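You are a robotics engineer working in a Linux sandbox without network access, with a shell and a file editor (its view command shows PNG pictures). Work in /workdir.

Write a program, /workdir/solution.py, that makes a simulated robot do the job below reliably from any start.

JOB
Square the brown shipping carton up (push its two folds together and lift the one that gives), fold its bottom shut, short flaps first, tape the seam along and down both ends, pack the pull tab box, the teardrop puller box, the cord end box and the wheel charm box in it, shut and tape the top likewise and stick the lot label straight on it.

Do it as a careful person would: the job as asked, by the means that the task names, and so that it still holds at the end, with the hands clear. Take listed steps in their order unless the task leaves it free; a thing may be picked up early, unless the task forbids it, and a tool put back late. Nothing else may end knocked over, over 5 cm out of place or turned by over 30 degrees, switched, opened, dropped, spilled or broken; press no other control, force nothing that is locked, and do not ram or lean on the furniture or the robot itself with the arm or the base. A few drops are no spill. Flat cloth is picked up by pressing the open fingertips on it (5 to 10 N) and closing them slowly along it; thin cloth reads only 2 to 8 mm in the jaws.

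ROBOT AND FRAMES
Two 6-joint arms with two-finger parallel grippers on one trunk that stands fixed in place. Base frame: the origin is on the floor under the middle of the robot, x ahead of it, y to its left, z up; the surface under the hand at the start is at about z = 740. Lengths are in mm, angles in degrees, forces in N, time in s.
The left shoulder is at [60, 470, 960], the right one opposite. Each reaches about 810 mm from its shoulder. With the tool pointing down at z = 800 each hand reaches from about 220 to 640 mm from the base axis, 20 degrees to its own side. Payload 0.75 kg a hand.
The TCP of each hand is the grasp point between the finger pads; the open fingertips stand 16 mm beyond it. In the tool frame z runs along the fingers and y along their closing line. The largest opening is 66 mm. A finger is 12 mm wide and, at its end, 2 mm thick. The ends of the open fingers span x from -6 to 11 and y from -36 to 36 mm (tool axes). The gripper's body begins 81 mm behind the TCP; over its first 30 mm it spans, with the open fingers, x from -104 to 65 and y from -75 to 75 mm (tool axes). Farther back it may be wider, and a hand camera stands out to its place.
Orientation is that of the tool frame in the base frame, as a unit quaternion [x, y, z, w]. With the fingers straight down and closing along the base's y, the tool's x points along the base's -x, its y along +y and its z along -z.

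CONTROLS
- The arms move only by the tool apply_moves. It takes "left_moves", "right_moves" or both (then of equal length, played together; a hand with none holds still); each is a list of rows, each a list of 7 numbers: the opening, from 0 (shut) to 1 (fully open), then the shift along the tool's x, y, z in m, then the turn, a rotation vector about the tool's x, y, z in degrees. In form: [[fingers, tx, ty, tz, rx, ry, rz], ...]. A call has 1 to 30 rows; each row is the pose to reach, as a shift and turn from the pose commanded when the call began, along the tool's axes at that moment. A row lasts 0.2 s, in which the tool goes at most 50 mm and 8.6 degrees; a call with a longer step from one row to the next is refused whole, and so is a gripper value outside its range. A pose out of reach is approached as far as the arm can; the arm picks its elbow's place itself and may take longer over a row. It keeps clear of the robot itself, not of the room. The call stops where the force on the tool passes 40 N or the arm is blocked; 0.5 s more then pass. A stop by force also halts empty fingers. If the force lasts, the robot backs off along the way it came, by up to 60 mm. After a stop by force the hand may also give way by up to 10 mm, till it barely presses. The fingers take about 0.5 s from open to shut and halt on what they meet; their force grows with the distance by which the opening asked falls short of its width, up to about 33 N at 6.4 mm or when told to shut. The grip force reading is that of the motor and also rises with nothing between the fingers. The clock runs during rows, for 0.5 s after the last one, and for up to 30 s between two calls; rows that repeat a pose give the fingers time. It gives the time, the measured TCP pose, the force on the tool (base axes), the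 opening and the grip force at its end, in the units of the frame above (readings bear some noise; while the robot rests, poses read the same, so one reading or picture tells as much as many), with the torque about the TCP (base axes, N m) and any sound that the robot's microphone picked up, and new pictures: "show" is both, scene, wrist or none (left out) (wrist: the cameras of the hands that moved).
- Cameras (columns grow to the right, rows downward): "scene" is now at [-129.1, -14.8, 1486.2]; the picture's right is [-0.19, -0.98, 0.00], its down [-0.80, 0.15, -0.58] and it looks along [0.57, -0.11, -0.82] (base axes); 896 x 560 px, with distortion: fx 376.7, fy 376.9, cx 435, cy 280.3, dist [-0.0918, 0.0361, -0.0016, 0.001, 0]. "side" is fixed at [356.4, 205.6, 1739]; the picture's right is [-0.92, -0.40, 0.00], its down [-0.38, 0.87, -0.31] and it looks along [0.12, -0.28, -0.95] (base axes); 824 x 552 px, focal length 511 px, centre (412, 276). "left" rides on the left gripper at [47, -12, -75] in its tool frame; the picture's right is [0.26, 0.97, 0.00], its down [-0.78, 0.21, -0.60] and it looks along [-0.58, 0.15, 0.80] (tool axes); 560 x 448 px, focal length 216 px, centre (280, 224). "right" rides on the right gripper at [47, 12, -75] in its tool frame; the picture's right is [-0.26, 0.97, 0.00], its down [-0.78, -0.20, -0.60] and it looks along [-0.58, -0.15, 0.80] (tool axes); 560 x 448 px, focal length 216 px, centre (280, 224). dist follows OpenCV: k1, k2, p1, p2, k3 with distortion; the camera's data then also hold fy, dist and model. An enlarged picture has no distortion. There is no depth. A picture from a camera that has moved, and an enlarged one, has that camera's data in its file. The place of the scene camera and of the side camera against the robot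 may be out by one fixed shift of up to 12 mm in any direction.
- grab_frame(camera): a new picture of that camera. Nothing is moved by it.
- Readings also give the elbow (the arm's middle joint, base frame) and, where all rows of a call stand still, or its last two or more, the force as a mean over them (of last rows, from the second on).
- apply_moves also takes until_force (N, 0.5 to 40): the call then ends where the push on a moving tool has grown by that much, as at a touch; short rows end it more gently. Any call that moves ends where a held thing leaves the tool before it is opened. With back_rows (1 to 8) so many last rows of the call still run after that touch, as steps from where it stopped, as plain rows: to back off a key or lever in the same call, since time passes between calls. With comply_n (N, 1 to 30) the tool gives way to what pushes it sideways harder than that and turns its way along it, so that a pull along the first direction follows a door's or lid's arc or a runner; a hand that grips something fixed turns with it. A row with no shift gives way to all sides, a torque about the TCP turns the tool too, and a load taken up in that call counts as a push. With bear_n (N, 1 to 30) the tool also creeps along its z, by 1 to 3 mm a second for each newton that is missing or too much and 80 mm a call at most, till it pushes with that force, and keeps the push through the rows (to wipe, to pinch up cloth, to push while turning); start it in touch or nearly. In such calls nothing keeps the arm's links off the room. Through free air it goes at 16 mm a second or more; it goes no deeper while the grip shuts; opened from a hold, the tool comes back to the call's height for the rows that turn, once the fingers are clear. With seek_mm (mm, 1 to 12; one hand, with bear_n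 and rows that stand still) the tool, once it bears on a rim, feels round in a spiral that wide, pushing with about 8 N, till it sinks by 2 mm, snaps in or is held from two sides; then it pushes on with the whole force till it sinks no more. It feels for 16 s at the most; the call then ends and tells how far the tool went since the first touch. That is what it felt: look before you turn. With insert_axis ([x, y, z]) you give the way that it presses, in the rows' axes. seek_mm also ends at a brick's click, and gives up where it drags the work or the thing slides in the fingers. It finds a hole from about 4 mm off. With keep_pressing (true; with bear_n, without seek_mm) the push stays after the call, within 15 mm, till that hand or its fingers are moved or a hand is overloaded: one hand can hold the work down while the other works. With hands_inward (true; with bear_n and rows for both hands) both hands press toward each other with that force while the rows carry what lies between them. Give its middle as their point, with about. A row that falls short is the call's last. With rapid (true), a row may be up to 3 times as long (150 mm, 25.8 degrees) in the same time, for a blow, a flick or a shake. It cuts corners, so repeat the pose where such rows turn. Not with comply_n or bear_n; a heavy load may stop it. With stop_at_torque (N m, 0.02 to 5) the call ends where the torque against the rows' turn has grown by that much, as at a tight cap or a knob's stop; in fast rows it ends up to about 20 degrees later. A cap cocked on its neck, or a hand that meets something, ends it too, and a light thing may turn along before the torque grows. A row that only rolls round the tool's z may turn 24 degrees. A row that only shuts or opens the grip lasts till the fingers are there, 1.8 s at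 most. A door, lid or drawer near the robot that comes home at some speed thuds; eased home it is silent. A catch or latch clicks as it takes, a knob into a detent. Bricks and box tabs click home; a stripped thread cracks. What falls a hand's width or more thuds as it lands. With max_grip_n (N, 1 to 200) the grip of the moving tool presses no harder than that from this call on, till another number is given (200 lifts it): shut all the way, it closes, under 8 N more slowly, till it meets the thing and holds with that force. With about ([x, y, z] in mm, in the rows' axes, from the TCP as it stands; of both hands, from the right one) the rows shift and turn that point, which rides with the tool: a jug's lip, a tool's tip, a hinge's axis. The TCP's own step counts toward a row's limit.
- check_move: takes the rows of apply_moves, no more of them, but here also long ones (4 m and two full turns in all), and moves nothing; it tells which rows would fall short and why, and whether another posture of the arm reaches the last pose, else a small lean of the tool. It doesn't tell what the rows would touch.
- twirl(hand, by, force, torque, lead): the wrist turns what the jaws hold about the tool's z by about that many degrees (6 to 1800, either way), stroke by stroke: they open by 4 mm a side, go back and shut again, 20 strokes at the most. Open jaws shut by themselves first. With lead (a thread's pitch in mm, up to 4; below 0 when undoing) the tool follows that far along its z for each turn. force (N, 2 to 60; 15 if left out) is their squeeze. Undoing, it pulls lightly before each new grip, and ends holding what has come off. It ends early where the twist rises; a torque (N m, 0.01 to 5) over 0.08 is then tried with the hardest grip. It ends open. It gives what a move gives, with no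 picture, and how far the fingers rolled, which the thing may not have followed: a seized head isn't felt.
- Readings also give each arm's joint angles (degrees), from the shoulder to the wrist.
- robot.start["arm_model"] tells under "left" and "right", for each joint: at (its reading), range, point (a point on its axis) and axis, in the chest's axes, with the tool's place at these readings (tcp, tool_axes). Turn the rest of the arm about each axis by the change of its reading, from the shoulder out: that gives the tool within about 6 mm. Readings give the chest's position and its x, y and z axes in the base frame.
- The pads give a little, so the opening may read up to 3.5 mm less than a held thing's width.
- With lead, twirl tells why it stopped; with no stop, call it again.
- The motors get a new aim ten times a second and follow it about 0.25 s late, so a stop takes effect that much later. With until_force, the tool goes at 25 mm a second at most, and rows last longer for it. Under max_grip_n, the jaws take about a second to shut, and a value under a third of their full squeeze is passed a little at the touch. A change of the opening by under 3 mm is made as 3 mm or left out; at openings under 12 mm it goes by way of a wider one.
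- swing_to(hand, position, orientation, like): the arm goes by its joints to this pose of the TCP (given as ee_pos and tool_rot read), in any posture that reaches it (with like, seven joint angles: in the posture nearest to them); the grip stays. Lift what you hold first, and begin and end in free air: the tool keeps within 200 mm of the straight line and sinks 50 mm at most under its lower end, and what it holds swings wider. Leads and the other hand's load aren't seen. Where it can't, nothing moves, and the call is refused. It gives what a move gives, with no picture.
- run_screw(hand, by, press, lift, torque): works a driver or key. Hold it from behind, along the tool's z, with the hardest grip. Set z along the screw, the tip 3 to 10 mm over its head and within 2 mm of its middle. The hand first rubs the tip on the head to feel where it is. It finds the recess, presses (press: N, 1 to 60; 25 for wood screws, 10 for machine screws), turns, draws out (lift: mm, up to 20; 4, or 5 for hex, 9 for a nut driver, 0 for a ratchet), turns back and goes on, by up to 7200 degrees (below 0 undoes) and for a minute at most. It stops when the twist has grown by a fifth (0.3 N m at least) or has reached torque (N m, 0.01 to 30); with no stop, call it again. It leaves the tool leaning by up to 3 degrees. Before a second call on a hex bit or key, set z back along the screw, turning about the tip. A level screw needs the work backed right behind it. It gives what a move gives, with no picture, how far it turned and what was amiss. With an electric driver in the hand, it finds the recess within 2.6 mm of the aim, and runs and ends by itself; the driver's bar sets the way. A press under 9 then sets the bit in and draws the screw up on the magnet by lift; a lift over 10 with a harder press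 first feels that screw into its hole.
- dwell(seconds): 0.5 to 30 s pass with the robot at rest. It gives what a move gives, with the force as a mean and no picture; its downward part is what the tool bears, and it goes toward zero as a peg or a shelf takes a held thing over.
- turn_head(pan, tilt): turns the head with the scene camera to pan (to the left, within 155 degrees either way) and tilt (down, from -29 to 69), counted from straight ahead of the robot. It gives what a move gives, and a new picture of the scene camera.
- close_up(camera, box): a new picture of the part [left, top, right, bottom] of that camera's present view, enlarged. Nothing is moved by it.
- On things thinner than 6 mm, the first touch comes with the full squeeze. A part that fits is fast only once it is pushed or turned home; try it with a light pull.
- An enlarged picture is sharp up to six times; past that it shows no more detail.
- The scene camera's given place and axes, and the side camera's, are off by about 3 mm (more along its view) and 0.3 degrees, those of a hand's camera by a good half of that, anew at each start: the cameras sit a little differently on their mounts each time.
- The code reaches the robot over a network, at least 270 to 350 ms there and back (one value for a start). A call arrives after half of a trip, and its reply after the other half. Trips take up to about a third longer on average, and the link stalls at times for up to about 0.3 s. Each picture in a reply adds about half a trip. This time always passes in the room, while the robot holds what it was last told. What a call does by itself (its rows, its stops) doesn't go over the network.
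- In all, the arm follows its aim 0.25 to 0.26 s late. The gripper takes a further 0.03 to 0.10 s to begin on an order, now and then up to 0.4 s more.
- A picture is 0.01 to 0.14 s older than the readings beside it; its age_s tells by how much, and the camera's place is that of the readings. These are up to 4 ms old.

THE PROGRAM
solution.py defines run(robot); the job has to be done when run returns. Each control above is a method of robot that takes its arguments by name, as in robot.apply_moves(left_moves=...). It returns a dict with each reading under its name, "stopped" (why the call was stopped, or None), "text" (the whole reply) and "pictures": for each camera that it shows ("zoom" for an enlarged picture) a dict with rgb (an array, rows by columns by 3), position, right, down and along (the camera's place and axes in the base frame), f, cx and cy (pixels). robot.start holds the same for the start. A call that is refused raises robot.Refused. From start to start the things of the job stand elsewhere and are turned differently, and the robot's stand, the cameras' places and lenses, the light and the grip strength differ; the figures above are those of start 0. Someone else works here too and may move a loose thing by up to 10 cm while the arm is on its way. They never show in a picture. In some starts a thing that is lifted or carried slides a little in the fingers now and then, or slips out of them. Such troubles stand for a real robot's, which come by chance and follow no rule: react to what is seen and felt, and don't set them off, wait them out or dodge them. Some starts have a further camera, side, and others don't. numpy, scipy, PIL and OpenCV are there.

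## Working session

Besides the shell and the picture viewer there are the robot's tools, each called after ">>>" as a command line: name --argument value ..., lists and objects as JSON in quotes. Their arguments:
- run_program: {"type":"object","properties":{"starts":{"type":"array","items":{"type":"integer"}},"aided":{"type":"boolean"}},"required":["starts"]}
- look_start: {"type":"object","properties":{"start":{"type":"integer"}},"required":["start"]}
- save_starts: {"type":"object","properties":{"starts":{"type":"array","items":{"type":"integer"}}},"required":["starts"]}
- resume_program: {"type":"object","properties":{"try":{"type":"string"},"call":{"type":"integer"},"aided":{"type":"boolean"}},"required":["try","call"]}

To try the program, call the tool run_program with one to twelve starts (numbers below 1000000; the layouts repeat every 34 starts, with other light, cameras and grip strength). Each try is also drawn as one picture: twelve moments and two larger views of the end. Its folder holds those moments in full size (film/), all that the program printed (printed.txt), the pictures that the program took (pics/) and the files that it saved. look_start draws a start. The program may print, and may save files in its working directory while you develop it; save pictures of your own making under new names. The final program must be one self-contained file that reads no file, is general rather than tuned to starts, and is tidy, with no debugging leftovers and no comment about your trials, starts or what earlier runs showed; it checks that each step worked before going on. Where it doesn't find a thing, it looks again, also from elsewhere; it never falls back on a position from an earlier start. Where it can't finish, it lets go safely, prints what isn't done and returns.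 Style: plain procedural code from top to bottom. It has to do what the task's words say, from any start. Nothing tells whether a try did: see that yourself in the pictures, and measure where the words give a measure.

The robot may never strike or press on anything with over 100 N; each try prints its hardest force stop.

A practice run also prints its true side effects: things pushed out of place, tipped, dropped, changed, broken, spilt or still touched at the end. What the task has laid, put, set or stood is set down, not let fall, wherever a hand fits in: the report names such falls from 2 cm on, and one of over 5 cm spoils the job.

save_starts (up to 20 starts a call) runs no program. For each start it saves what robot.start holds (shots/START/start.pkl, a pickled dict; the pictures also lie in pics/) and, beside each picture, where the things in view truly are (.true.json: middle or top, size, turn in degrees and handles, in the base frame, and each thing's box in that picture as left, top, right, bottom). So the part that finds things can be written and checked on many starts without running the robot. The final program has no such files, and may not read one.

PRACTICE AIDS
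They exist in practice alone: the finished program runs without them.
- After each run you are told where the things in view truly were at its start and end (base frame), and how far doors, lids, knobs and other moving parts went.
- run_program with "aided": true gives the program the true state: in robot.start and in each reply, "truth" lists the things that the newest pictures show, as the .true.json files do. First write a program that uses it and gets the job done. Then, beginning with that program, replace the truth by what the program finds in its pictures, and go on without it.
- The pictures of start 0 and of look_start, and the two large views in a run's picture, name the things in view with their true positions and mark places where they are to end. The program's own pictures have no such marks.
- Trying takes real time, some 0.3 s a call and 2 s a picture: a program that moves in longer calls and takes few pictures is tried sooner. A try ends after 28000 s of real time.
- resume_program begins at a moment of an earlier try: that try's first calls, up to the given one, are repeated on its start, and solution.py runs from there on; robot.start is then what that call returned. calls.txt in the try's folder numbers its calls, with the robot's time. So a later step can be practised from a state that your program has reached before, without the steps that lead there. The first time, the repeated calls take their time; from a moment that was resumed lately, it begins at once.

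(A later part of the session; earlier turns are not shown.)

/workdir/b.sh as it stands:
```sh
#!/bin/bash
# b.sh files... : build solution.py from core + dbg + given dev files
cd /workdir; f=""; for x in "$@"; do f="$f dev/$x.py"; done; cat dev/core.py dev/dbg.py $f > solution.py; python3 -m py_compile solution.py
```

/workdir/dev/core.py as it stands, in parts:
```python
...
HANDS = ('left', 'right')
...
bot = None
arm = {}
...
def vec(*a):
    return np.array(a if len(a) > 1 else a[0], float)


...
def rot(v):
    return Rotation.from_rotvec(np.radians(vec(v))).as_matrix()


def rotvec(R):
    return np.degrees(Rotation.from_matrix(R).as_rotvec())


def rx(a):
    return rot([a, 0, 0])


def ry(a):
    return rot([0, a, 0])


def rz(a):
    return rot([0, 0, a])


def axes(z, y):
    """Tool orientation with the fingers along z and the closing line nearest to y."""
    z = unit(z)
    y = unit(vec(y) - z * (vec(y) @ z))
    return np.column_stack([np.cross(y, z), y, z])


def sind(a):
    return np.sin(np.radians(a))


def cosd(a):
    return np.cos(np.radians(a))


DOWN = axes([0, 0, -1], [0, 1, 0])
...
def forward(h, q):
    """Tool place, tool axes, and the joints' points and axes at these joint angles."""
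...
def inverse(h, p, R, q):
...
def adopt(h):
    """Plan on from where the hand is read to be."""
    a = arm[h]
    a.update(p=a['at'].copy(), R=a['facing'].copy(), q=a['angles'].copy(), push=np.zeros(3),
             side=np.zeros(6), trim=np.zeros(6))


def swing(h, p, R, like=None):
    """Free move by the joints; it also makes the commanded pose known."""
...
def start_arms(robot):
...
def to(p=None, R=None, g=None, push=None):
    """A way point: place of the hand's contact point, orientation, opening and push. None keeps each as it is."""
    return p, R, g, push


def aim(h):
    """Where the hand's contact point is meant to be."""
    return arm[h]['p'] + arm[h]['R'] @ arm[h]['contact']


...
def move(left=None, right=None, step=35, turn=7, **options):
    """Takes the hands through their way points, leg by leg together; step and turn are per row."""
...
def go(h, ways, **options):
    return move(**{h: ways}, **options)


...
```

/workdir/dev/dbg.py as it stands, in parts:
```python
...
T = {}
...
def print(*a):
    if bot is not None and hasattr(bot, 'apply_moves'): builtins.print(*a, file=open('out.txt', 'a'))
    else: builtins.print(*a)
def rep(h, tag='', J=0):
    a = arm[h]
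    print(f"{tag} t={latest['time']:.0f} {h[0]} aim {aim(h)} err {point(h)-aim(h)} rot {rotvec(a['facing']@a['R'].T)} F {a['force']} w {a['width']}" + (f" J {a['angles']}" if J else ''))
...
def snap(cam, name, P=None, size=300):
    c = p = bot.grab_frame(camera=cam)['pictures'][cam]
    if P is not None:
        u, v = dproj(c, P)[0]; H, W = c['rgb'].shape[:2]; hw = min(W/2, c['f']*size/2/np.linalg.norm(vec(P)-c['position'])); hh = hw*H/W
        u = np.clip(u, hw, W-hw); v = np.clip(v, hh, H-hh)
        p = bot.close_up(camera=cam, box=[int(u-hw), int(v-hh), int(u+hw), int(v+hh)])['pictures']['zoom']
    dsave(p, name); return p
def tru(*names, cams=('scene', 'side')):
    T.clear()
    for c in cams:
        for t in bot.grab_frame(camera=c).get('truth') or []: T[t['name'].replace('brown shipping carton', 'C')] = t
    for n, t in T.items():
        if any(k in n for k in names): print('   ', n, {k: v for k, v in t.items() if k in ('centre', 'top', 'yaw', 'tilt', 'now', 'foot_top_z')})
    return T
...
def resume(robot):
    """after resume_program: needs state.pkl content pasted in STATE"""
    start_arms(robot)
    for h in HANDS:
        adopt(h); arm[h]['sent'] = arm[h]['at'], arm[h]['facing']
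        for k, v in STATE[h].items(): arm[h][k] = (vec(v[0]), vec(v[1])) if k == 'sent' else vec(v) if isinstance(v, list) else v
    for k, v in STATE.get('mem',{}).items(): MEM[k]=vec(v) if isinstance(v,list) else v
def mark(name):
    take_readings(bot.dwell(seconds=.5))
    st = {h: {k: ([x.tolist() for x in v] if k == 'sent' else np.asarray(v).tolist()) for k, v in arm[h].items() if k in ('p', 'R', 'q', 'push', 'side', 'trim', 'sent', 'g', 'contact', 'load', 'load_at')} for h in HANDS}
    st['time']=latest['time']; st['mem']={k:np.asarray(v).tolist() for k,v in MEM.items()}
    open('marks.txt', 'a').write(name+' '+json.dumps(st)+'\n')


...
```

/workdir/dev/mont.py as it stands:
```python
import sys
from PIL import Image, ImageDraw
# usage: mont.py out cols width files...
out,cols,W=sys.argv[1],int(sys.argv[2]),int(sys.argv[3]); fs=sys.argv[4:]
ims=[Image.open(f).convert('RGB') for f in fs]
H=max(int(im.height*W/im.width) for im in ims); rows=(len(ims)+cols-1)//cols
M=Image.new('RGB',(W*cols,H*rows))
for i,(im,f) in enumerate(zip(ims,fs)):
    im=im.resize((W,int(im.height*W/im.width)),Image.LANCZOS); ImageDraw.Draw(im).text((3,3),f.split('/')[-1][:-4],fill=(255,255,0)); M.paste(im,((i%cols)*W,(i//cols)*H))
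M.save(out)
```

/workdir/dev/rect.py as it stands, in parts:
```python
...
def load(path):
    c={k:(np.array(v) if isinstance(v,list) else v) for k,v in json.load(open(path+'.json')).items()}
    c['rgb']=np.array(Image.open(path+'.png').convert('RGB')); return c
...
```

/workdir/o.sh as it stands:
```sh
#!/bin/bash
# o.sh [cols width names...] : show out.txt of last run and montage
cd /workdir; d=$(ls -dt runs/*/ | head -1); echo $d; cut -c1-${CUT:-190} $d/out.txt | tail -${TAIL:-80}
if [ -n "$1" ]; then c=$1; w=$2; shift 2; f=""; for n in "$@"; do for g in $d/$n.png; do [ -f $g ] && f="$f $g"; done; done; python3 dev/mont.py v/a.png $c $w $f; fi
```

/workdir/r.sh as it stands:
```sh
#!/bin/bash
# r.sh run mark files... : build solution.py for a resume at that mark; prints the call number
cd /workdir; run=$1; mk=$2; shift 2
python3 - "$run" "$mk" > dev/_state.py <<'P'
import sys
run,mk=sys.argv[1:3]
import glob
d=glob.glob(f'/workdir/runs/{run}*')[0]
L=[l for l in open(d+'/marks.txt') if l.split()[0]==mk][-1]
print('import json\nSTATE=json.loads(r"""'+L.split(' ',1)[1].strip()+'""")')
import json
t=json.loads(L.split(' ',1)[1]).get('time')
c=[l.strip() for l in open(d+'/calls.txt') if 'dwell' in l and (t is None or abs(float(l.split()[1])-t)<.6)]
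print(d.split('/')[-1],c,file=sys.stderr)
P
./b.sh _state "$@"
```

```bash
cd /workdir && CUT=1200 TAIL=130 ./o.sh 3 640 s0 s1 s2 d2 l2
```

```text
runs/030_start29/
[530.  -20.7 815. ]
 t=142 l aim [531.9  91.3 840. ] err [ 9.   7.7 11.3] rot [ 0.1 -2.   1.2] F [-9.   8.5 14.4] w 46.7 J [ 25.4  50.1  99.5 141.8  66.2 -73.5]
 t=142 r aim [ 528.  -132.7  840. ] err [-1.2 -0.4  0.3] rot [ 0.  -0.   0.2] F [-7.7 -4.2  6.4] w 46.0 J [ 22.1  48.9 106.1 140.1  70.3 -74.3]
True
 t=145 l aim [531.9  91.  840. ] err [ 2.6 -0.4 10.2] rot [ 1.  -3.2 -1.1] F [-1.9  8.7 12. ] w 46.2
 t=145 r aim [ 528.2 -122.5  840. ] err [-4.3  1.3 -0.6] rot [-0.8 -0.5  1.7] F [ -8.3 -11.    5.8] w 46.2
    bw=91 lw=89 rw=89 | C [531.0, -25.0, 742.0] y-89.0 t0 C inside [491.0, -26.0, 818.0] y-89.0 tNone
    bw=96 lw=84 rw=84 | C [525.0, -27.0, 764.0] y-87.0 t4
 t=148 l aim [531.9  91.  870. ] err [-7.7 -3.2 -5.8] rot [ 1.5 -0.5 -2.3] F [  9.4   2.6 -12.2] w 46.5
 t=148 r aim [ 528.2 -122.5  870. ] err [-3.9 -0.1 -1.5] rot [-0.4  0.   1.3] F [  8.6  -4.8 -10.3] w 46.0
    bw=101 lw=79 rw=79 | C [456.0, -36.0, 817.0] y-86.0 t30 C inside [459.0, -27.0, 903.0] y-86.0 tNone
 t=150 l aim [511.1  74.3 905. ] err [-5.4  0.3 -3.8] rot [ 0.6 -0.7 -1.2] F [-1.9  8.3 -9.7] w 46.9
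 t=150 r aim [ 507.4 -139.2  905. ] err [-2.1  0.7  0.4] rot [-0.5 -0.9  1. ] F [ 9.3 -2.3 -8.9] w 46.0
    bw=124 lw=56 rw=56 | C [404.0, -25.0, 779.0] y-86.0 t20 C inside [362.0, -3.0, 851.0] y-86.0 tNone
 t=153 l aim [486.9  57.7 908.1] err [-14.1 -14.9   5.9] rot [-1.4  0.3 -2. ] F [-10.    7.5   2.9] w 46.5
 t=153 r aim [ 483.2 -155.8  908.1] err [-9.4 14.7  3.7] rot [1.  0.  1.8] F [ 1.1 -0.3 -8.4] w 46.0
    btf=3 bw=132 lw=48 rw=48 | C [369.0, -17.0, 775.0] y-87.0 t17 C inside [329.0, 4.0, 848.0] y-87.0 tNone
 t=155 l aim [456.9  41.2 882. ] err [ -8.9 -15.9  12.7] rot [-2.3  0.3 -0.5] F [-9.5  6.6  6.1] w 46.9
 t=155 r aim [ 453.2 -172.2  882. ] err [-4.3 15.4  6.4] rot [1.6 0.3 0.4] F [-9.6 -3.7  2.4] w 46.0
 t=155 l aim [456.9  41.2 882. ] err [ -8.9 -15.9  12.7] rot [-2.3  0.3 -0.5] F [-9.5  6.6  6.1] w 46.9 J [32.4 36.2 90.4 82.3 50.2 64.1]
 t=155 r aim [ 453.2 -172.2  882. ] err [-4.3 15.4  6.4] rot [1.6 0.3 0.4] F [-9.6 -3.7  2.4] w 46.0 J [ 17.1  28.1 107.   80.1  58.4  52.4]
    btf=3 bw=132 lw=48 rw=48 | C [369.0, -17.0, 775.0] y-87.0 t17 C inside [329.0, 4.0, 848.0] y-87.0 tNone
    btf=6 bw=141 lw=39 rtf=-2 rw=39 | C [364.0, -1.0, 769.0] y-83.0 t14 C inside [325.0, 13.0, 844.0] y-83.0 tNone
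 t=159 l aim [456.9  41.2 859. ] err [-12.  -21.2  15.2] rot [-2.7  0.7 -0.7] F [-0.5 -1.1  7.4] w 46.5
 t=159 r aim [ 453.2 -172.2  859. ] err [-6.9 14.1  4.3] rot [1.4 0.5 0.5] F [-0.6 -1.5  3.5] w 46.0
    bw=125 lw=55 rw=55 | C [377.0, 31.0, 742.0] y-73.0 t0
   T {'left top flap': ([396.0, 110.0, 806.0], [-0.17, 0.54, -0.82], 0.4), 'left wall': ([370.0, 55.0, 867.0], [-0.95, -0.3, 0.0], 55.3), 'back top flap': ([446.0, -36.0, 869.0], [-0.3, 0.95, 0.0], 1.5), 'front top flap': ([421.0, 45.0, 742.0], [0.3, -0.95, 0.0], 1.3), 'back wall': ([436.0, -155.0, 867.0], [-0.95, -0.3, 0.0], 124.7), 'right wall': ([410.0, -73.0, 743.0], [-0.95, -0.3, 0.0], 55.3), 'right bottom flap': ([384.0, -128.0, 804.0], [-0.17, 0.54, -0.82], -0.5), 'right top flap': ([463.0, -103.0, 804.0], [0.17, -0.54, 0.82], 0.0), 'left bottom flap': ([317.0, 85.0, 806.0], [0.17, -0.54, 0.82], -1.0), 'back bottom flap': ([359.0, -63.0, 869.0], [0.3, -0.95, 0.0], 1.3)} {'name': 'brown shipping carton', 'centre': [377.0, 31.0, 742.0], 'size': [220.0, 91.0, 4.0], 'yaw': -73.0, 'tilt': 0, 'foot_top_z': [740.0, 743.0]} None
```

View /workdir/v/a.png

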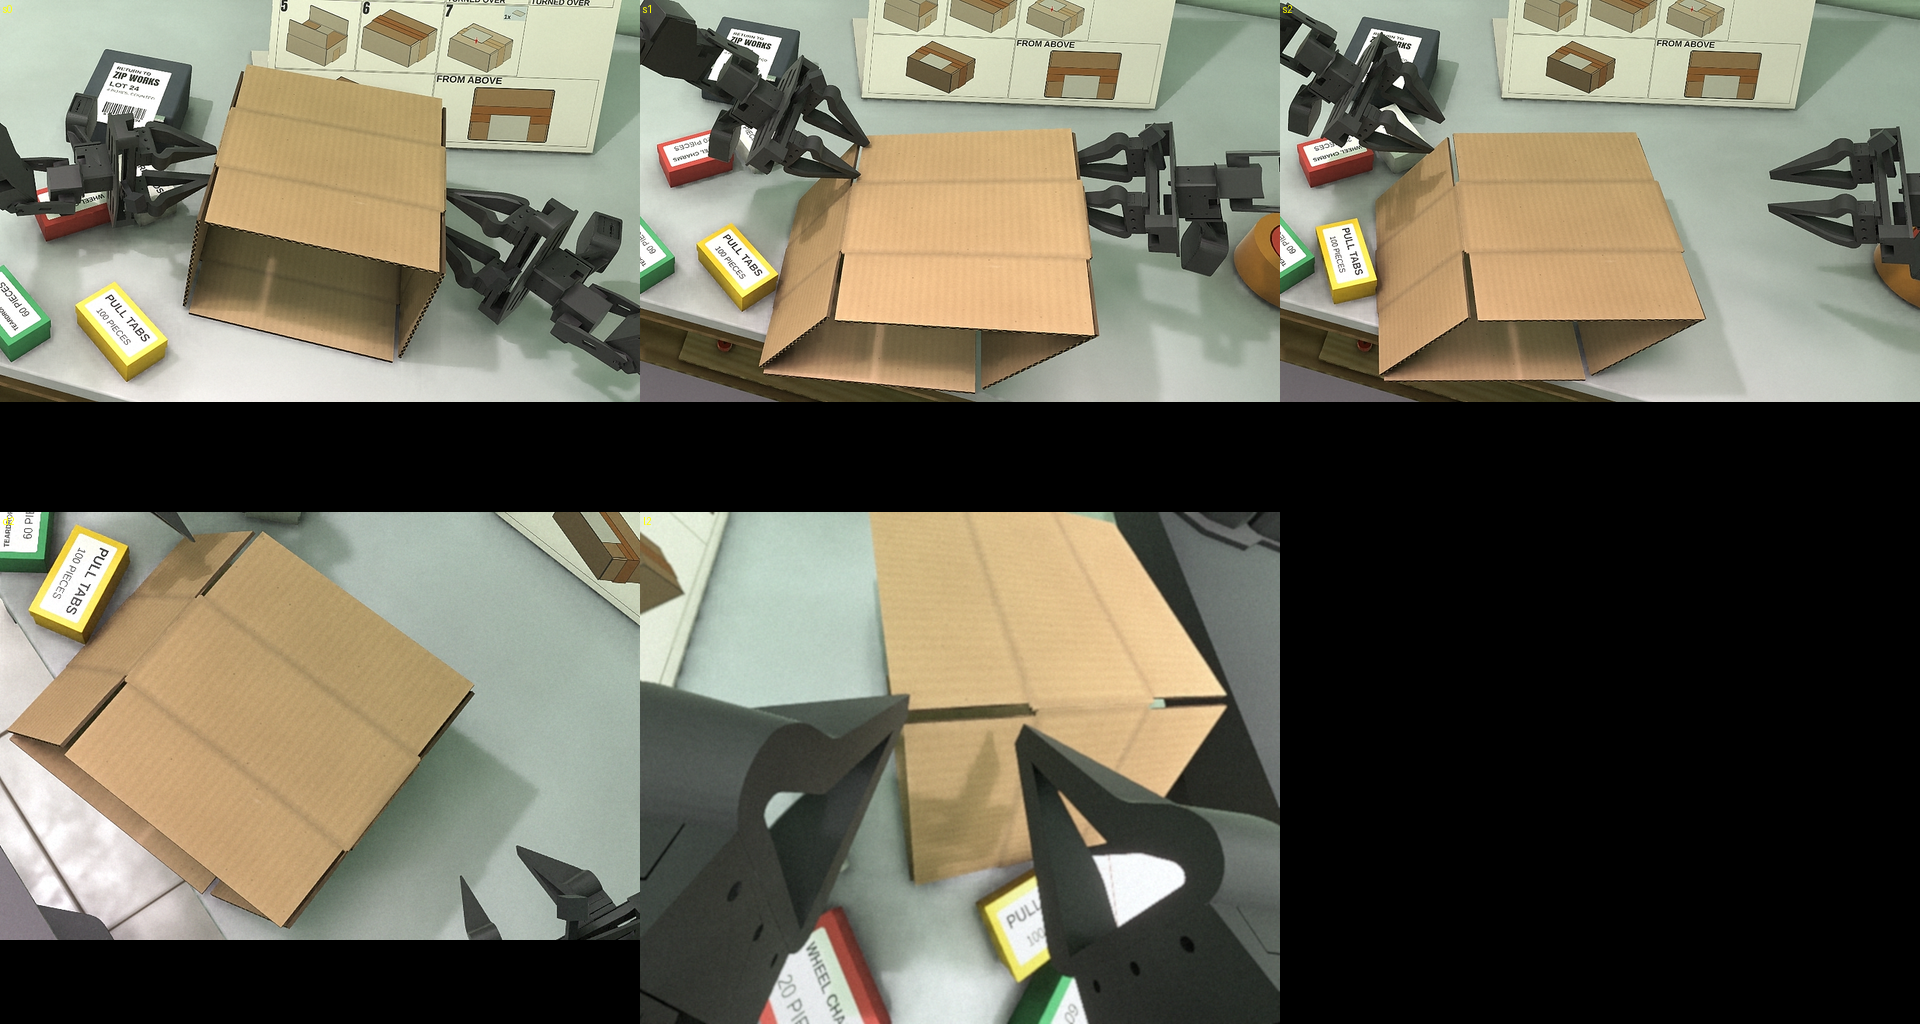

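```bash
cd /workdir
cat > dev/offl.py <<'E'
import pickle,sys
exec(open('/workdir/dev/core.py').read())
np.set_printoptions(precision=0,suppress=True,linewidth=200)
class Fake: pass
def offline(s=29):
    f=Fake(); f.start=pickle.load(open(f'/workdir/shots/{s}/start.pkl','rb')); start_arms(f)
    for h in HANDS: adopt(h)
def trace(h,poses,contact=(0,0,0),q=None,show=True):
    """poses: list of (point,R); interpolates from the start posture"""
    a=arm[h]; q=a['angles'].copy() if q is None else vec(q); p,R=forward(h,q)[:2]; c=vec(contact); p=p+R@c; out=[]
    for k,(p1,R1) in enumerate(poses):
        p1=vec(p1); n=int(max(np.linalg.norm(p1-p)/20,np.linalg.norm(rotvec(R.T@R1))/5))+1; worst=0; jump=0
        for f in np.arange(1,n+1)/n:
            Rf=R@rot(rotvec(R.T@R1)*f); q1,m=inverse(h,p+(p1-p)*f-Rf@c,Rf,q); jump=max(jump,np.abs(q1-q).max()); q=q1; worst=max(worst,m)
        p,R=p1,R1; out.append(q)
        if show: print(h[0],k,'p',p,'J',q,'wrist',p-R@c-200*R[:,2],f'miss {worst:.0f} jump {jump:.0f}')
    return out
E
python3 - <<'E'
exec(open('/workdir/dev/offl.py').read()); offline()
for sg in (1,-1):
    c0=vec(500,-50,815); R0=axes([cosd(30),sind(30),0],[0,0,sg]); g=vec(-108,0,77)
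    Q1=rz(-90)@ry(90); Q2=rz(-90)@ry(110); c1=vec(400,-100,862)
    P=[(c0+g-60*R0[:,2]+[0,0,30],R0),(c0+g,R0)]
    for f in (.25,.5,.75,1):
        Q=rot(rotvec(Q1)*f); P.append((c0+(c1-c0)*f+[0,0,50]+Q@g,Q@ry(20*f)@R0))
    P.append((c1+Q1@g,Q1@R0))
    trace('right',P); print(R0[:,0])
E
```

```text
r 0 p [340. -80. 922.] J [  70.   28.  129. -138.   72.  175.] wrist [ 167. -180.  922.] miss 278 jump 29
r 1 p [392. -50. 892.] J [  64.   37.  117. -144.   69.  175.] wrist [ 219. -150.  892.] miss 280 jump 3
r 2 p [395. -62. 983.] J [  67.   19.  111. -106.   52.  175.] wrist [ 209. -116. 1030.] miss 281 jump 6
r 3 p [ 404.  -90. 1012.] J [ 64.  12. 104. -71.  47. 175.] wrist [ 233. -120. 1112.] miss 246 jump 5
r 4 p [ 408. -131. 1024.] J [ 55.   5. 102. -41.  45. 175.] wrist [ 272. -165. 1167.] miss 224 jump 5
r 5 p [ 400. -177. 1020.] J [ 44.  -3. 108. -12.  40. 175.] wrist [ 300. -236. 1183.] miss 219 jump 5
r 6 p [ 400. -177.  970.] J [ 51.   7. 103. -29.  53. 175.] wrist [ 300. -177. 1143.] miss 244 jump 5
[-0.  1.  0.]
r 0 p [340. -80. 922.] J [  70.   28.  129. -138.   72.   75.] wrist [ 167. -180.  922.] miss 0 jump 7
r 1 p [392. -50. 892.] J [  64.   37.  117. -144.   69.   75.] wrist [ 219. -150.  892.] miss 0 jump 3
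r 2 p [395. -62. 983.] J [  67.   19.  111. -106.   52.   66.] wrist [ 209. -116. 1030.] miss 0 jump 6
r 3 p [ 404.  -90. 1012.] J [ 64.  12. 104. -71.  47.  59.] wrist [ 233. -120. 1112.] miss 0 jump 5
r 4 p [ 408. -131. 1024.] J [ 55.   5. 102. -41.  45.  57.] wrist [ 272. -165. 1167.] miss 0 jump 5
r 5 p [ 400. -177. 1020.] J [ 44.  -3. 108. -12.  41.  56.] wrist [ 300. -236. 1183.] miss 0 jump 5
r 6 p [ 400. -177.  970.] J [ 51.   8. 103. -29.  53.  65.] wrist [ 300. -177. 1143.] miss 0 jump 5
[ 0. -1.  0.]
```

```bash
cd /workdir && cat >> dev/dbg.py <<'E'
def carton_pose(show=True):
    """true centre and axes of the squared carton: X toward the right wall, Y toward the back wall, Z toward its top"""
    tru(); rows=[]; 
    loc={'left bottom flap':(-112,0,-42),'right bottom flap':(112,0,-42),'left top flap':(-112,0,42),'right top flap':(112,0,42),'front bottom flap':(0,-76,-46),'back bottom flap':(0,77,-46),'front top flap':(0,-76,46),'back top flap':(0,77,46)}
    A=[];B=[]
    for n,l in loc.items():
        if 'C '+n in T: A.append(l); B.append(T['C '+n]['pivot'])
    for n,l in {'C':(0,-76,0),'C back wall':(0,77,0),'C left wall':(-112,0,0),'C right wall':(112,0,0)}.items():
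        if n in T: A.append(l); B.append(T[n]['centre'])
    A=vec(A);B=vec(B); r,e=Rotation.align_vectors(B-B.mean(0),A-A.mean(0)); F=r.as_matrix(); c=B.mean(0)-F@A.mean(0)
    if show: builtins.print('   carton',c,'X',np.round(F[:,0],2).tolist(),'Z',np.round(F[:,2],2).tolist(),f'n{len(A)} e{e/len(A)**.5:.1f}',' '.join(f"{''.join(w[0] for w in n.split()[1:])}={t['now']:.0f}" for n, t in sorted(T.items()) if 'now' in t and abs(t['now']) > 1.5),file=open('out.txt','a'))
    return c,F
E
cat > dev/e12.py <<'E'
def run(robot):
    resume(robot)
    move([to(push=[0,0,0]),to(aim('left')+[-20,0,8]),to(aim('left')+[-60,30,60]),to([350,250,930])],[to(aim('right')+[0,-40,30]),to([350,-260,960])])
    for h in HANDS: swing(h,arm[h]['p'],arm[h]['R'])
    c,F=carton_pose(); C=rz(np.degrees(np.arctan2(F[1,2],F[0,2]))); a=arm['right']; a['contact']=vec(2.5,0,6)
    R0=C@axes([cosd(30),sind(30),0],[0,0,-1]); g=C@vec(-106,0,77)
    go('right',[to(c+g-70*R0[:,2]+[0,0,30],R0,.6),to(c+g-40*R0[:,2]),to(c+g)],step=25); rep('right',J=1); snap('right','r0')
    go('right',[to(g=0),to(),to(),to()]); rep('right'); carton_pose()
    Q1=rz(-90)@ry(90)@C.T; c1=vec(420,-100,862)
    go('right',to(c+g+[0,0,30]),step=10); carton_pose()
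    for f in (.25,.5,.75,1):
        Q=rot(rotvec(Q1)*f); go('right',to(c+(c1-c)*f+[0,0,40+20*np.sin(np.pi*f)]+Q@g,Q@rot(C[:,1]*15*f)@R0),turn=5); carton_pose()
    snap('scene','s1',c1,700)
    go('right',to(c1+Q1@g+[0,0,10],Q1@rot(C[:,1]*10)@R0),step=8); carton_pose()
    go('right',to(c1+Q1@g,Q1@R0),step=4,turn=3); carton_pose(); rep('right')
    go('right',[to(g=.6),to(),to(),to(aim('right')-60*a['R'][:,2])],step=15); carton_pose()
    go('right',to([330,-330,1030])); carton_pose()
    snap('scene','s2',c1,700); snap('side','d2',c1,500)
    mark('stood')
E
./r.sh 023 over e12
```

```text
023_start29 ['25 29.0 s dwell', '59 125.6 s dwell', '63 128.7 s dwell']
```

>>> resume_program --try "023_start29" --call 63 --aided true

```text
start 29: the program ran to its end; ended at 174 s after 44 calls; force stops 1, the hardest at 44 N; side effects: none; picture: runs/031_start29/film.png
truly, at the start (base frame, mm): pull tab box middle [355.0, 142.0, 757.0], turned -127.0 degrees; brown shipping carton inside top [474.0, -34.0, 818.0], turned -92.0 degrees; teardrop puller box middle [342.0, 263.0, 757.0], turned 54.0 degrees; cord end box middle [557.0, 146.0, 757.0], turned -133.0 degrees; wheel charm box middle [495.0, 263.0, 757.0], turned 129.0 degrees; lot label middle [654.0, 215.0, 815.0], turned -90.0 degrees; brown shipping carton left bottom flap middle [435.0, 2.0, 748.0], turned to 0.0 degrees (shut 90.0, open 0.0); brown shipping carton front bottom flap middle [430.0, -33.0, 742.0], turned to 0.0 degrees (shut 90.0, open 0.0); brown shipping carton back bottom flap middle [425.0, -182.0, 751.0], turned to 0.0 degrees (shut 90.0, open 0.0); brown shipping carton right bottom flap middle [428.0, -218.0, 744.0], turned to -0.0 degrees (shut 90.0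, open 0.0); brown shipping carton left wall middle [515.0, 0.0, 748.0], turned to 2.0 degrees (shut 90.0, open 0.0); brown shipping carton back wall middle [509.0, -185.0, 751.0], turned to 178.0 degrees (shut 90.0, open 0.0); brown shipping carton left top flap middle [595.0, -3.0, 748.0], turned to 0.0 degrees (shut 90.0, open 0.0); label feeder middle [680.0, 215.0, 777.0], turned -90.0 degrees; brown shipping carton front top flap middle [597.0, -38.0, 742.0], turned to 0.0 degrees (shut 90.0, open 0.0)
truly, at the end (base frame, mm): brown shipping carton middle [529.0, -21.0, 742.0], turned -91.0 degrees; pull tab box middle [355.0, 142.0, 757.0], turned -127.0 degrees; brown shipping carton inside top [490.0, -20.0, 818.0], turned -91.0 degrees; teardrop puller box middle [342.0, 263.0, 757.0], turned 54.0 degrees; cord end box middle [561.0, 175.0, 757.0], turned -135.0 degrees; wheel charm box middle [495.0, 263.0, 757.0], turned 129.0 degrees; lot label middle [654.0, 215.0, 815.0], turned -90.0 degrees; brown shipping carton left bottom flap middle [452.0, 94.0, 819.0], turned to -1.2 degrees (shut 90.0, open 0.0); brown shipping carton right bottom flap middle [447.0, -131.0, 819.0], turned to -0.5 degrees (shut 90.0, open 0.0); brown shipping carton left wall middle [531.0, 91.0, 819.0], turned to 90.0 degrees (shut 90.0, open 0.0); brown shipping carton back bottom flap middle [445.0, -19.0, 895.0], turned to 1.3 degrees (shut 90.0, open 0.0); brown shipping carton right wall middle [527.0, -132.0, 819.0], turned to 90.0 degrees (shut 90.0, open 0.0); red tape gun middle [507.0, -491.0, 769.0], turned 7.0 degrees; brown shipping carton back wall middle [529.0, -20.0, 895.0], turned to 90.0 degrees (shut 90.0, open 0.0); brown shipping carton left top flap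 middle [611.0, 89.0, 819.0], turned to 1.3 degrees (shut 90.0, open 0.0); brown shipping carton front bottom flap middle [445.0, -19.0, 742.0], turned to -0.0 degrees (shut 90.0, open 0.0)
truly, parts that move: brown shipping carton left bottom flap turns from 90 (shut) to 0 (open) degrees: 0 at the start, -1.2 to 0 on the way, -1.2 at the end; brown shipping carton front bottom flap turns from 90 (shut) to 0 (open) degrees: 0 at the start, 0 to 0 on the way, -0 at the end; brown shipping carton back bottom flap turns from 90 (shut) to 0 (open) degrees: 0 at the start, 0 to 1.3 on the way, 1.3 at the end; brown shipping carton right bottom flap turns from 90 (shut) to 0 (open) degrees: -0 at the start, -0.5 to -0 on the way, -0.5 at the end; brown shipping carton left wall turns from 90 (shut) to 0 (open) degrees: 2 at the start, 2 to 90 on the way, 90 at the end; brown shipping carton back wall turns from 90 (shut) to 0 (open) degrees: 178 at the start, 90 to 178 on the way, 90 at the end; brown shipping carton left top flap turns from 90 (shut) to 0 (open) degrees: 0 at the start, 0 to 1.3 on the way, 1.3 at the end; brown shipping carton front top flap turns from 90 (shut) to 0 (open) degrees: 0 at the start, 0 to 0 on the way, 0 at the end
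```

```bash
cd /workdir && CUT=200 TAIL=130 ./o.sh 4 480 r0 s1 s2 d2
```

```text
runs/031_start29/
   carton [510.8 -20.3 818.5] X [-0.02, -1.0, -0.0] Z [-1.0, 0.02, 0.0] n10 e64.4 bw=90 lw=90 rw=90
 t=139 r aim [616.8 -22.4 895.5] err [-154.6 -129.1   65.4] rot [ 68.4 -43.6  21.4] F [-5.3 -4.1 -1.5] w 40.1 J [ 35.2  56.4  18.2   8.8 121.8  59.6]
 t=141 r aim [616.8 -22.4 895.5] err [-152.9 -127.8   68. ] rot [ 68.8 -44.4  21.6] F [-2.  -1.9  1.1] w 0.0
   carton [506.9 -22.6 823.3] X [0.19, -0.98, -0.05] Z [-0.89, -0.19, 0.42] n10 e60.8 bw=90 lw=90 rw=90
   carton [506.9 -22.6 823.3] X [0.19, -0.98, -0.05] Z [-0.89, -0.19, 0.42] n10 e60.8 bw=90 lw=90 rw=90
   carton [506.9 -22.6 823.3] X [0.19, -0.98, -0.05] Z [-0.89, -0.19, 0.42] n10 e60.8 bw=90 lw=90 rw=90
   carton [496.9 -23.7 818.5] X [0.21, -0.98, -0.0] Z [-0.98, -0.21, 0.0] n9 e54.8 bw=90 lw=90 rw=90
   carton [496.9 -23.7 818.5] X [0.21, -0.98, -0.0] Z [-0.98, -0.21, 0.0] n9 e54.8 bw=90 lw=90 rw=90
stopped: stopped in row 3 (right hand): the force on the tool passed its limit at 44 N (the readings are from after the stop); the commanded pose is now the measured one
   carton [496.9 -23.7 818.5] X [0.21, -0.98, -0.0] Z [-0.98, -0.21, 0.0] n9 e54.8 bw=90 lw=90 rw=90
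   carton [506.9 -22.6 823.3] X [0.19, -0.98, -0.05] Z [-0.89, -0.19, 0.42] n10 e60.8 bw=90 lw=90 rw=90
   carton [506.9 -22.6 823.3] X [0.19, -0.98, -0.05] Z [-0.89, -0.19, 0.42] n10 e60.8 bw=90 lw=90 rw=90
 t=163 r aim [ 420. -177.  968.] err [-10.5 -26.7 -47.9] rot [21.1 -9.7  3.9] F [-5.3 -6.2  1.1] w 0.0
   carton [506.9 -22.6 823.3] X [0.19, -0.98, -0.05] Z [-0.89, -0.19, 0.42] n10 e60.8 bw=90 lw=90 rw=90
   carton [497.  -16.3 818.6] X [-0.25, -0.97, 0.0] Z [-0.97, 0.25, 0.0] n9 e54.6 bw=90 lw=90 rw=90
```

View /workdir/v/a.png

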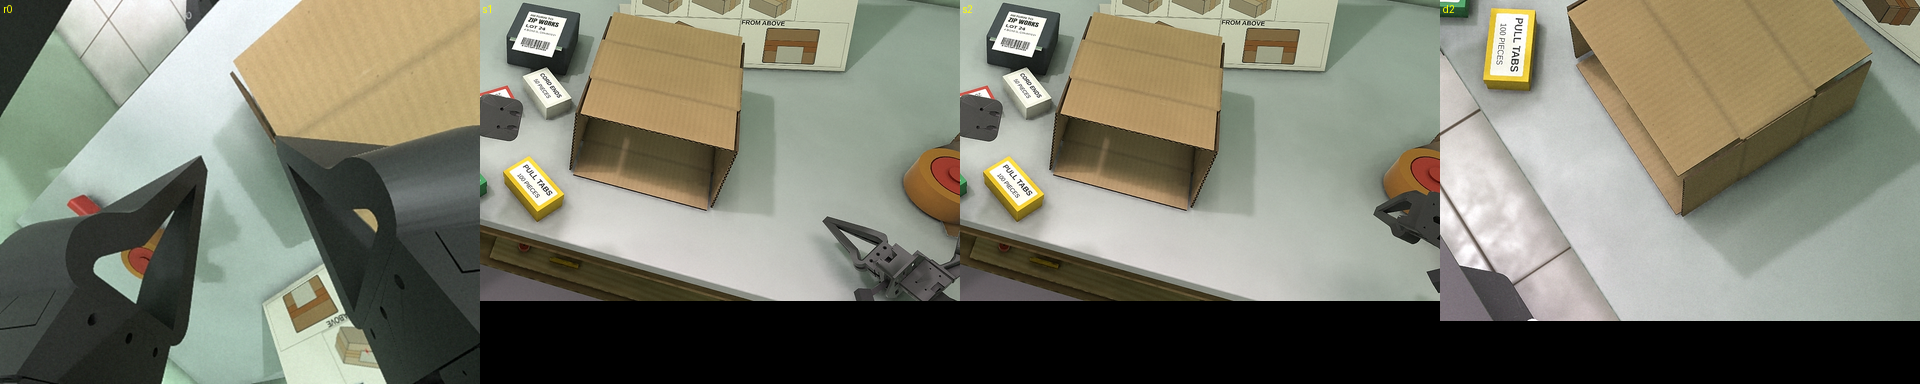

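```bash
cd /workdir && sed -i "s/    A=vec(A);B=vec(B); r,e/    A=vec(A)*[-1,1,1];B=vec(B); r,e/; s/X toward the right wall/X toward the left wall/" dev/dbg.py && ./r.sh 023 over e12
```

```text
023_start29 ['25 29.0 s dwell', '59 125.6 s dwell', '63 128.7 s dwell']
```

>>> resume_program --try "023_start29" --call 63 --aided true

```text
start 29: the program ran to its end; ended at 176 s after 44 calls; force stops 0; side effects: none; picture: runs/032_start29/film.png
truly, at the start (base frame, mm): pull tab box middle [355.0, 142.0, 757.0], turned -127.0 degrees; brown shipping carton inside top [474.0, -34.0, 818.0], turned -92.0 degrees; teardrop puller box middle [342.0, 263.0, 757.0], turned 54.0 degrees; cord end box middle [557.0, 146.0, 757.0], turned -133.0 degrees; wheel charm box middle [495.0, 263.0, 757.0], turned 129.0 degrees; lot label middle [654.0, 215.0, 815.0], turned -90.0 degrees; brown shipping carton left bottom flap middle [435.0, 2.0, 748.0], turned to 0.0 degrees (shut 90.0, open 0.0); brown shipping carton front bottom flap middle [430.0, -33.0, 742.0], turned to 0.0 degrees (shut 90.0, open 0.0); brown shipping carton back bottom flap middle [425.0, -182.0, 751.0], turned to 0.0 degrees (shut 90.0, open 0.0); brown shipping carton right bottom flap middle [428.0, -218.0, 744.0], turned to -0.0 degrees (shut 90.0, open 0.0); brown shipping carton left wall middle [515.0, 0.0, 748.0], turned to 2.0 degrees (shut 90.0, open 0.0); brown shipping carton back wall middle [509.0, -185.0, 751.0], turned to 178.0 degrees (shut 90.0, open 0.0); brown shipping carton left top flap middle [595.0, -3.0, 748.0], turned to 0.0 degrees (shut 90.0, open 0.0); label feeder middle [680.0, 215.0, 777.0], turned -90.0 degrees; brown shipping carton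 front top flap middle [597.0, -38.0, 742.0], turned to 0.0 degrees (shut 90.0, open 0.0)
truly, at the end (base frame, mm): brown shipping carton middle [464.0, -25.0, 861.0], turned 177.0 degrees; pull tab box middle [355.0, 142.0, 757.0], turned -127.0 degrees; brown shipping carton inside top [459.0, -102.0, 901.0], turned 177.0 degrees; teardrop puller box middle [342.0, 263.0, 757.0], turned 54.0 degrees; cord end box middle [561.0, 175.0, 757.0], turned -135.0 degrees; wheel charm box middle [495.0, 263.0, 757.0], turned 129.0 degrees; lot label middle [654.0, 215.0, 815.0], turned -90.0 degrees; brown shipping carton back bottom flap middle [444.0, -178.0, 945.0], turned to -1.2 degrees (shut 90.0, open 0.0); brown shipping carton right bottom flap middle [342.0, -94.0, 941.0], turned to -0.5 degrees (shut 90.0, open 0.0); brown shipping carton back wall middle [444.0, -177.0, 861.0], turned to 94.1 degrees (shut 90.0, open 0.0); brown shipping carton right wall middle [342.0, -95.0, 861.0], turned to 85.9 degrees (shut 90.0, open 0.0); brown shipping carton front bottom flap middle [464.0, -25.0, 945.0], turned to 0.2 degrees (shut 90.0, open 0.0); brown shipping carton back top flap middle [444.0, -178.0, 778.0], turned to -0.6 degrees (shut 90.0, open 0.0); brown shipping carton left bottom flap middle [566.0, -108.0, 941.0], turned to -1.1 degrees (shut 90.0, open 0.0); brown shipping carton front top flap middle [464.0, -26.0, 778.0], turned to 1.5 degrees (shut 90.0, open 0.0); brown shipping carton right top flap middle [342.0, -94.0, 782.0], turned to -0.0 degrees (shut 90.0, open 0.0)
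truly, parts that move: brown shipping carton left bottom flap turns from 90 (shut) to 0 (open) degrees: 0 at the start, -1.2 to 0 on the way, -1.1 at the end; brown shipping carton front bottom flap turns from 90 (shut) to 0 (open) degrees: 0 at the start, 0 to 0.2 on the way, 0.2 at the end; brown shipping carton back bottom flap turns from 90 (shut) to 0 (open) degrees: 0 at the start, -3 to 1.3 on the way, -1.2 at the end; brown shipping carton right bottom flap turns from 90 (shut) to 0 (open) degrees: -0 at the start, -0.5 to -0 on the way, -0.5 at the end; brown shipping carton left wall turns from 90 (shut) to 0 (open) degrees: 2 at the start, 2 to 91.1 on the way, 85.9 at the end; brown shipping carton back wall turns from 90 (shut) to 0 (open) degrees: 178 at the start, 88.9 to 178 on the way, 94.1 at the end; brown shipping carton left top flap turns from 90 (shut) to 0 (open) degrees: 0 at the start, 0 to 1.3 on the way, 1.3 at the end; brown shipping carton front top flap turns from 90 (shut) to 0 (open) degrees: 0 at the start, 0 to 1.5 on the way, 1.5 at the end
```

```bash
cd /workdir && CUT=200 TAIL=130 ./o.sh 4 480 r0 s1 s2 d2
```

```text
runs/032_start29/
   carton [529.2 -20.7 818.5] X [0.02, 1.0, 0.0] Z [1.0, -0.02, -0.0] n10 e0.7 bw=90 lw=90 rw=90
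 t=142 r aim [423.2 -18.7 895.5] err [ 1.  -1.7  1.9] rot [-0.2 -0.1 -0.1] F [-4.7 -7.6  4.2] w 40.1 J [  62.6   39.9  108.1 -141.7   63.9   70.6]
 t=145 r aim [423.2 -18.7 895.5] err [0.9 2.5 5.2] rot [-1.2 -1.6  0.6] F [-1.7 -3.2  4.5] w 2.7
   carton [529.4 -19.1 818.4] X [0.02, 1.0, -0.01] Z [1.0, -0.02, 0.0] n10 e1.1 bw=89 lw=91 rw=91
   carton [524.8 -22.5 833.8] X [0.04, 1.0, 0.03] Z [1.0, -0.03, -0.07] n10 e0.6 bw=90 lw=90 rw=90
   carton [499.1 -22.3 883. ] X [0.36, 0.89, 0.29] Z [0.89, -0.24, -0.38] n10 e2.5 bbf=-3 bw=93 lw=87 rw=87
   carton [476.3 -30.4 913.1] X [0.7, 0.6, 0.38] Z [0.62, -0.24, -0.75] n10 e4.1 bbf=-2 bw=96 lw=84 rw=84
   carton [461.9 -48.7 932.8] X [0.93, 0.25, 0.28] Z [0.3, -0.05, -0.95] n10 e3.9 bbf=-2 bw=95 lw=85 rw=85
   carton [455.  -81.3 940.8] X [0.99, -0.1, 0.01] Z [0.03, 0.27, -0.96] n10 e3.8 bbf=-2 bw=95 lw=85 rw=85
   carton [453.1 -88.  901.1] X [0.99, -0.1, 0.01] Z [0.03, 0.18, -0.98] n10 e3.9 bbf=-2 bw=95 lw=85 rw=85
   carton [ 450.5 -102.7  873.9] X [1.0, -0.1, 0.01] Z [0.01, 0.01, -1.0] n10 e4.0 bbf=-2 bw=95 lw=85 rw=85
 t=166 r aim [ 420. -177.  968.] err [-0.5 -0.2  0.3] rot [-0.3  0.2  0.1] F [-6.5 -8.4 -3.4] w 2.5
   carton [ 453.6 -101.1  861.1] X [1.0, -0.08, -0.0] Z [-0.0, -0.0, -1.0] n10 e3.1 bw=94 lw=86 rw=86
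   carton [ 453.9 -101.4  861.3] X [1.0, -0.09, -0.0] Z [-0.0, -0.0, -1.0] n10 e3.3 bw=94 rw=86
```

View /workdir/v/a.png

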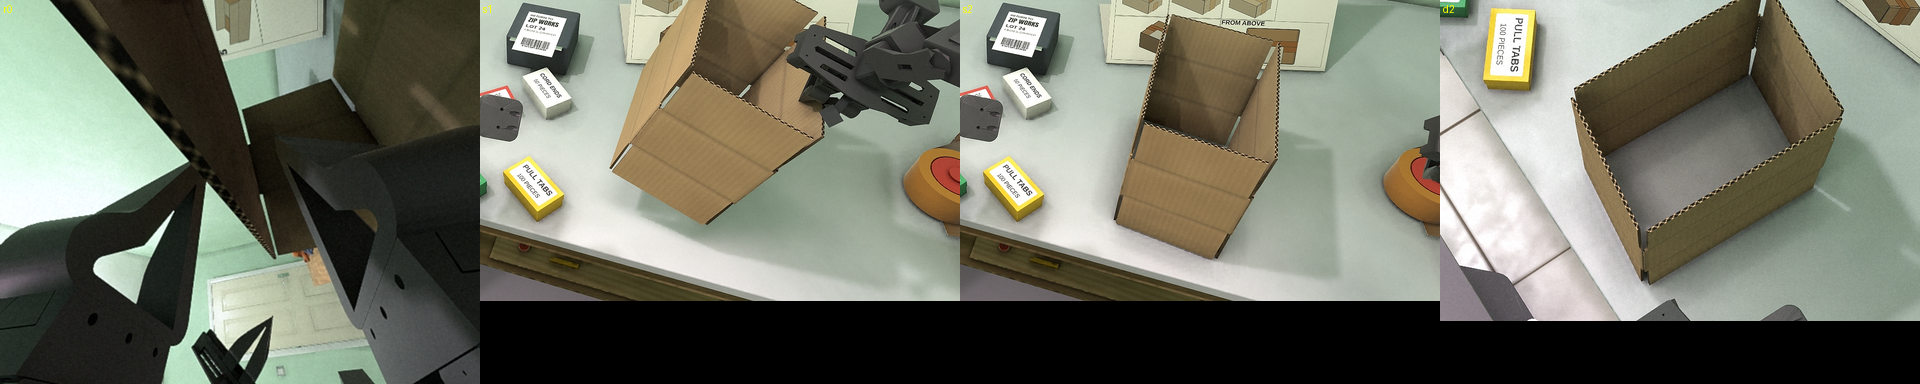

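```bash
cd /workdir
cat > dev/e13.py <<'E'
def run(robot):
    resume(robot)
    c,F=carton_pose(); C=rz(np.degrees(np.arctan2(F[1,0],F[0,0]))); W=lambda *v: vec(c[0],c[1],0)+C@vec(*v)
    L,Rr=arm['left'],arm['right']; L['contact']=vec(2.5,0,6); Rr['contact']=vec(2.5,0,16)
    RL=C@ry(-15)@rx(-10)@DOWN
    RR=C@ry(-40)@rz(90)@DOWN
    def arc(f,r=45,off=0): return W(-111+r*sind(f)-(3+off)*cosd(f),0,903+r*cosd(f)+(3+off)*sind(f))
    move([to(W(20,110,1030),RL,.7),to(W(20,76,1010)),to(W(20,76,968))],[to(arc(0,45,60)+[0,0,30],RR,0),to(arc(0,45,15))]); rep('left',J=1); rep('right',J=1)
    go('left',[to(g=0),to(),to(),to(push=[0,0,-4])]); carton_pose(); snap('scene','s0',c,500)
    f0=0
    for top in (15,30,60,90,110,130):
        go('right',[to(arc(f)) for f in np.arange(f0,top+1,5)]+[to(),to()],step=8); rep('right',top); carton_pose()
        if top in (90,130): snap('side',f'd{top}',c,500)
        f0=max(top-75,0)
        go('right',[to(arc(f,45,5)) for f in np.arange(top,f0-1,-7.5)]+[to(arc(f0,45,10))],step=10); carton_pose()
    bot.dwell(seconds=10); carton_pose()
    go('right',[to(aim('right')+[-30,0,80]),to(W(-30,-140,1000),C@rx(40)@DOWN)])
    mark('short')
    def arc(f,r=45,off=0): return W(-30,-76+r*sind(f)-(3+off)*cosd(f),907+r*cosd(f)+(3+off)*sind(f))
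    go('right',to(arc(0,45,15))); f0=0
    for top in (30,60,90):
        go('right',[to(arc(f)) for f in np.arange(f0,top+1,5)]+[to(),to()],step=8); rep('right',top); carton_pose()
        if top in (90,130): snap('side',f'e{top}',c,500)
        f0=max(top-75,0)
        go('right',[to(arc(f,45,5)) for f in np.arange(top,f0-1,-7.5)]+[to(arc(f0,45,10))],step=10); carton_pose()
    bot.dwell(seconds=10); carton_pose()
E
./r.sh 032 stood e13
```

```text
032_start29 ['107 176.2 s dwell']
```

>>> resume_program --try "032_start29" --call 107 --aided true

```text
start 29: the program ran to its end; ended at 295 s after 77 calls; force stops 0; side effects: none; picture: runs/033_start29/film.png
truly, at the start (base frame, mm): pull tab box middle [355.0, 142.0, 757.0], turned -127.0 degrees; brown shipping carton inside top [474.0, -34.0, 818.0], turned -92.0 degrees; teardrop puller box middle [342.0, 263.0, 757.0], turned 54.0 degrees; cord end box middle [557.0, 146.0, 757.0], turned -133.0 degrees; wheel charm box middle [495.0, 263.0, 757.0], turned 129.0 degrees; lot label middle [654.0, 215.0, 815.0], turned -90.0 degrees; brown shipping carton left bottom flap middle [435.0, 2.0, 748.0], turned to 0.0 degrees (shut 90.0, open 0.0); brown shipping carton front bottom flap middle [430.0, -33.0, 742.0], turned to 0.0 degrees (shut 90.0, open 0.0); brown shipping carton back bottom flap middle [425.0, -182.0, 751.0], turned to 0.0 degrees (shut 90.0, open 0.0); brown shipping carton right bottom flap middle [428.0, -218.0, 744.0], turned to -0.0 degrees (shut 90.0, open 0.0); brown shipping carton left wall middle [515.0, 0.0, 748.0], turned to 2.0 degrees (shut 90.0, open 0.0); brown shipping carton back wall middle [509.0, -185.0, 751.0], turned to 178.0 degrees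 (shut 90.0, open 0.0); brown shipping carton left top flap middle [595.0, -3.0, 748.0], turned to 0.0 degrees (shut 90.0, open 0.0); label feeder middle [680.0, 215.0, 777.0], turned -90.0 degrees; brown shipping carton front top flap middle [597.0, -38.0, 742.0], turned to 0.0 degrees (shut 90.0, open 0.0)
truly, at the end (base frame, mm): brown shipping carton middle [464.0, -25.0, 861.0], turned 177.0 degrees; pull tab box middle [355.0, 142.0, 757.0], turned -127.0 degrees; brown shipping carton inside top [459.0, -102.0, 901.0], turned 177.0 degrees; teardrop puller box middle [342.0, 263.0, 757.0], turned 54.0 degrees; cord end box middle [561.0, 175.0, 757.0], turned -135.0 degrees; wheel charm box middle [495.0, 263.0, 757.0], turned 129.0 degrees; lot label middle [654.0, 215.0, 815.0], turned -90.0 degrees; brown shipping carton front bottom flap middle [464.0, -25.0, 945.0], turned to 0.2 degrees (shut 90.0, open 0.0); brown shipping carton back bottom flap middle [444.0, -177.0, 945.0], turned to 1.4 degrees (shut 90.0, open 0.0); brown shipping carton right bottom flap middle [342.0, -94.0, 941.0], turned to -0.4 degrees (shut 90.0, open 0.0); brown shipping carton back wall middle [444.0, -177.0, 861.0], turned to 94.1 degrees (shut 90.0, open 0.0); brown shipping carton right wall middle [342.0, -95.0, 861.0], turned to 85.9 degrees (shut 90.0, open 0.0); brown shipping carton left bottom flap middle [566.0, -108.0, 941.0], turned to -1.1 degrees (shut 90.0, open 0.0); brown shipping carton left wall middle [566.0, -108.0, 861.0], turned to 85.9 degrees (shut 90.0, open 0.0); brown shipping carton back top flap middle [444.0, -178.0, 778.0], turned to -0.6 degrees (shut 90.0, open 0.0); brown shipping carton front top flap middle [464.0, -26.0, 778.0],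 turned to 1.4 degrees (shut 90.0, open 0.0)
truly, parts that move: brown shipping carton left bottom flap turns from 90 (shut) to 0 (open) degrees: 0 at the start, -1.2 to 0 on the way, -1.1 at the end; brown shipping carton front bottom flap turns from 90 (shut) to 0 (open) degrees: 0 at the start, 0 to 0.2 on the way, 0.2 at the end; brown shipping carton back bottom flap turns from 90 (shut) to 0 (open) degrees: 0 at the start, -3 to 4 on the way, 1.4 at the end; brown shipping carton right bottom flap turns from 90 (shut) to 0 (open) degrees: -0 at the start, -0.5 to -0 on the way, -0.4 at the end; brown shipping carton left wall turns from 90 (shut) to 0 (open) degrees: 2 at the start, 2 to 91.1 on the way, 85.9 at the end; brown shipping carton back wall turns from 90 (shut) to 0 (open) degrees: 178 at the start, 88.9 to 178 on the way, 94.1 at the end; brown shipping carton left top flap turns from 90 (shut) to 0 (open) degrees: 0 at the start, 0 to 1.3 on the way, 1.3 at the end; brown shipping carton front top flap turns from 90 (shut) to 0 (open) degrees: 0 at the start, 0 to 1.5 on the way, 1.4 at the end
```

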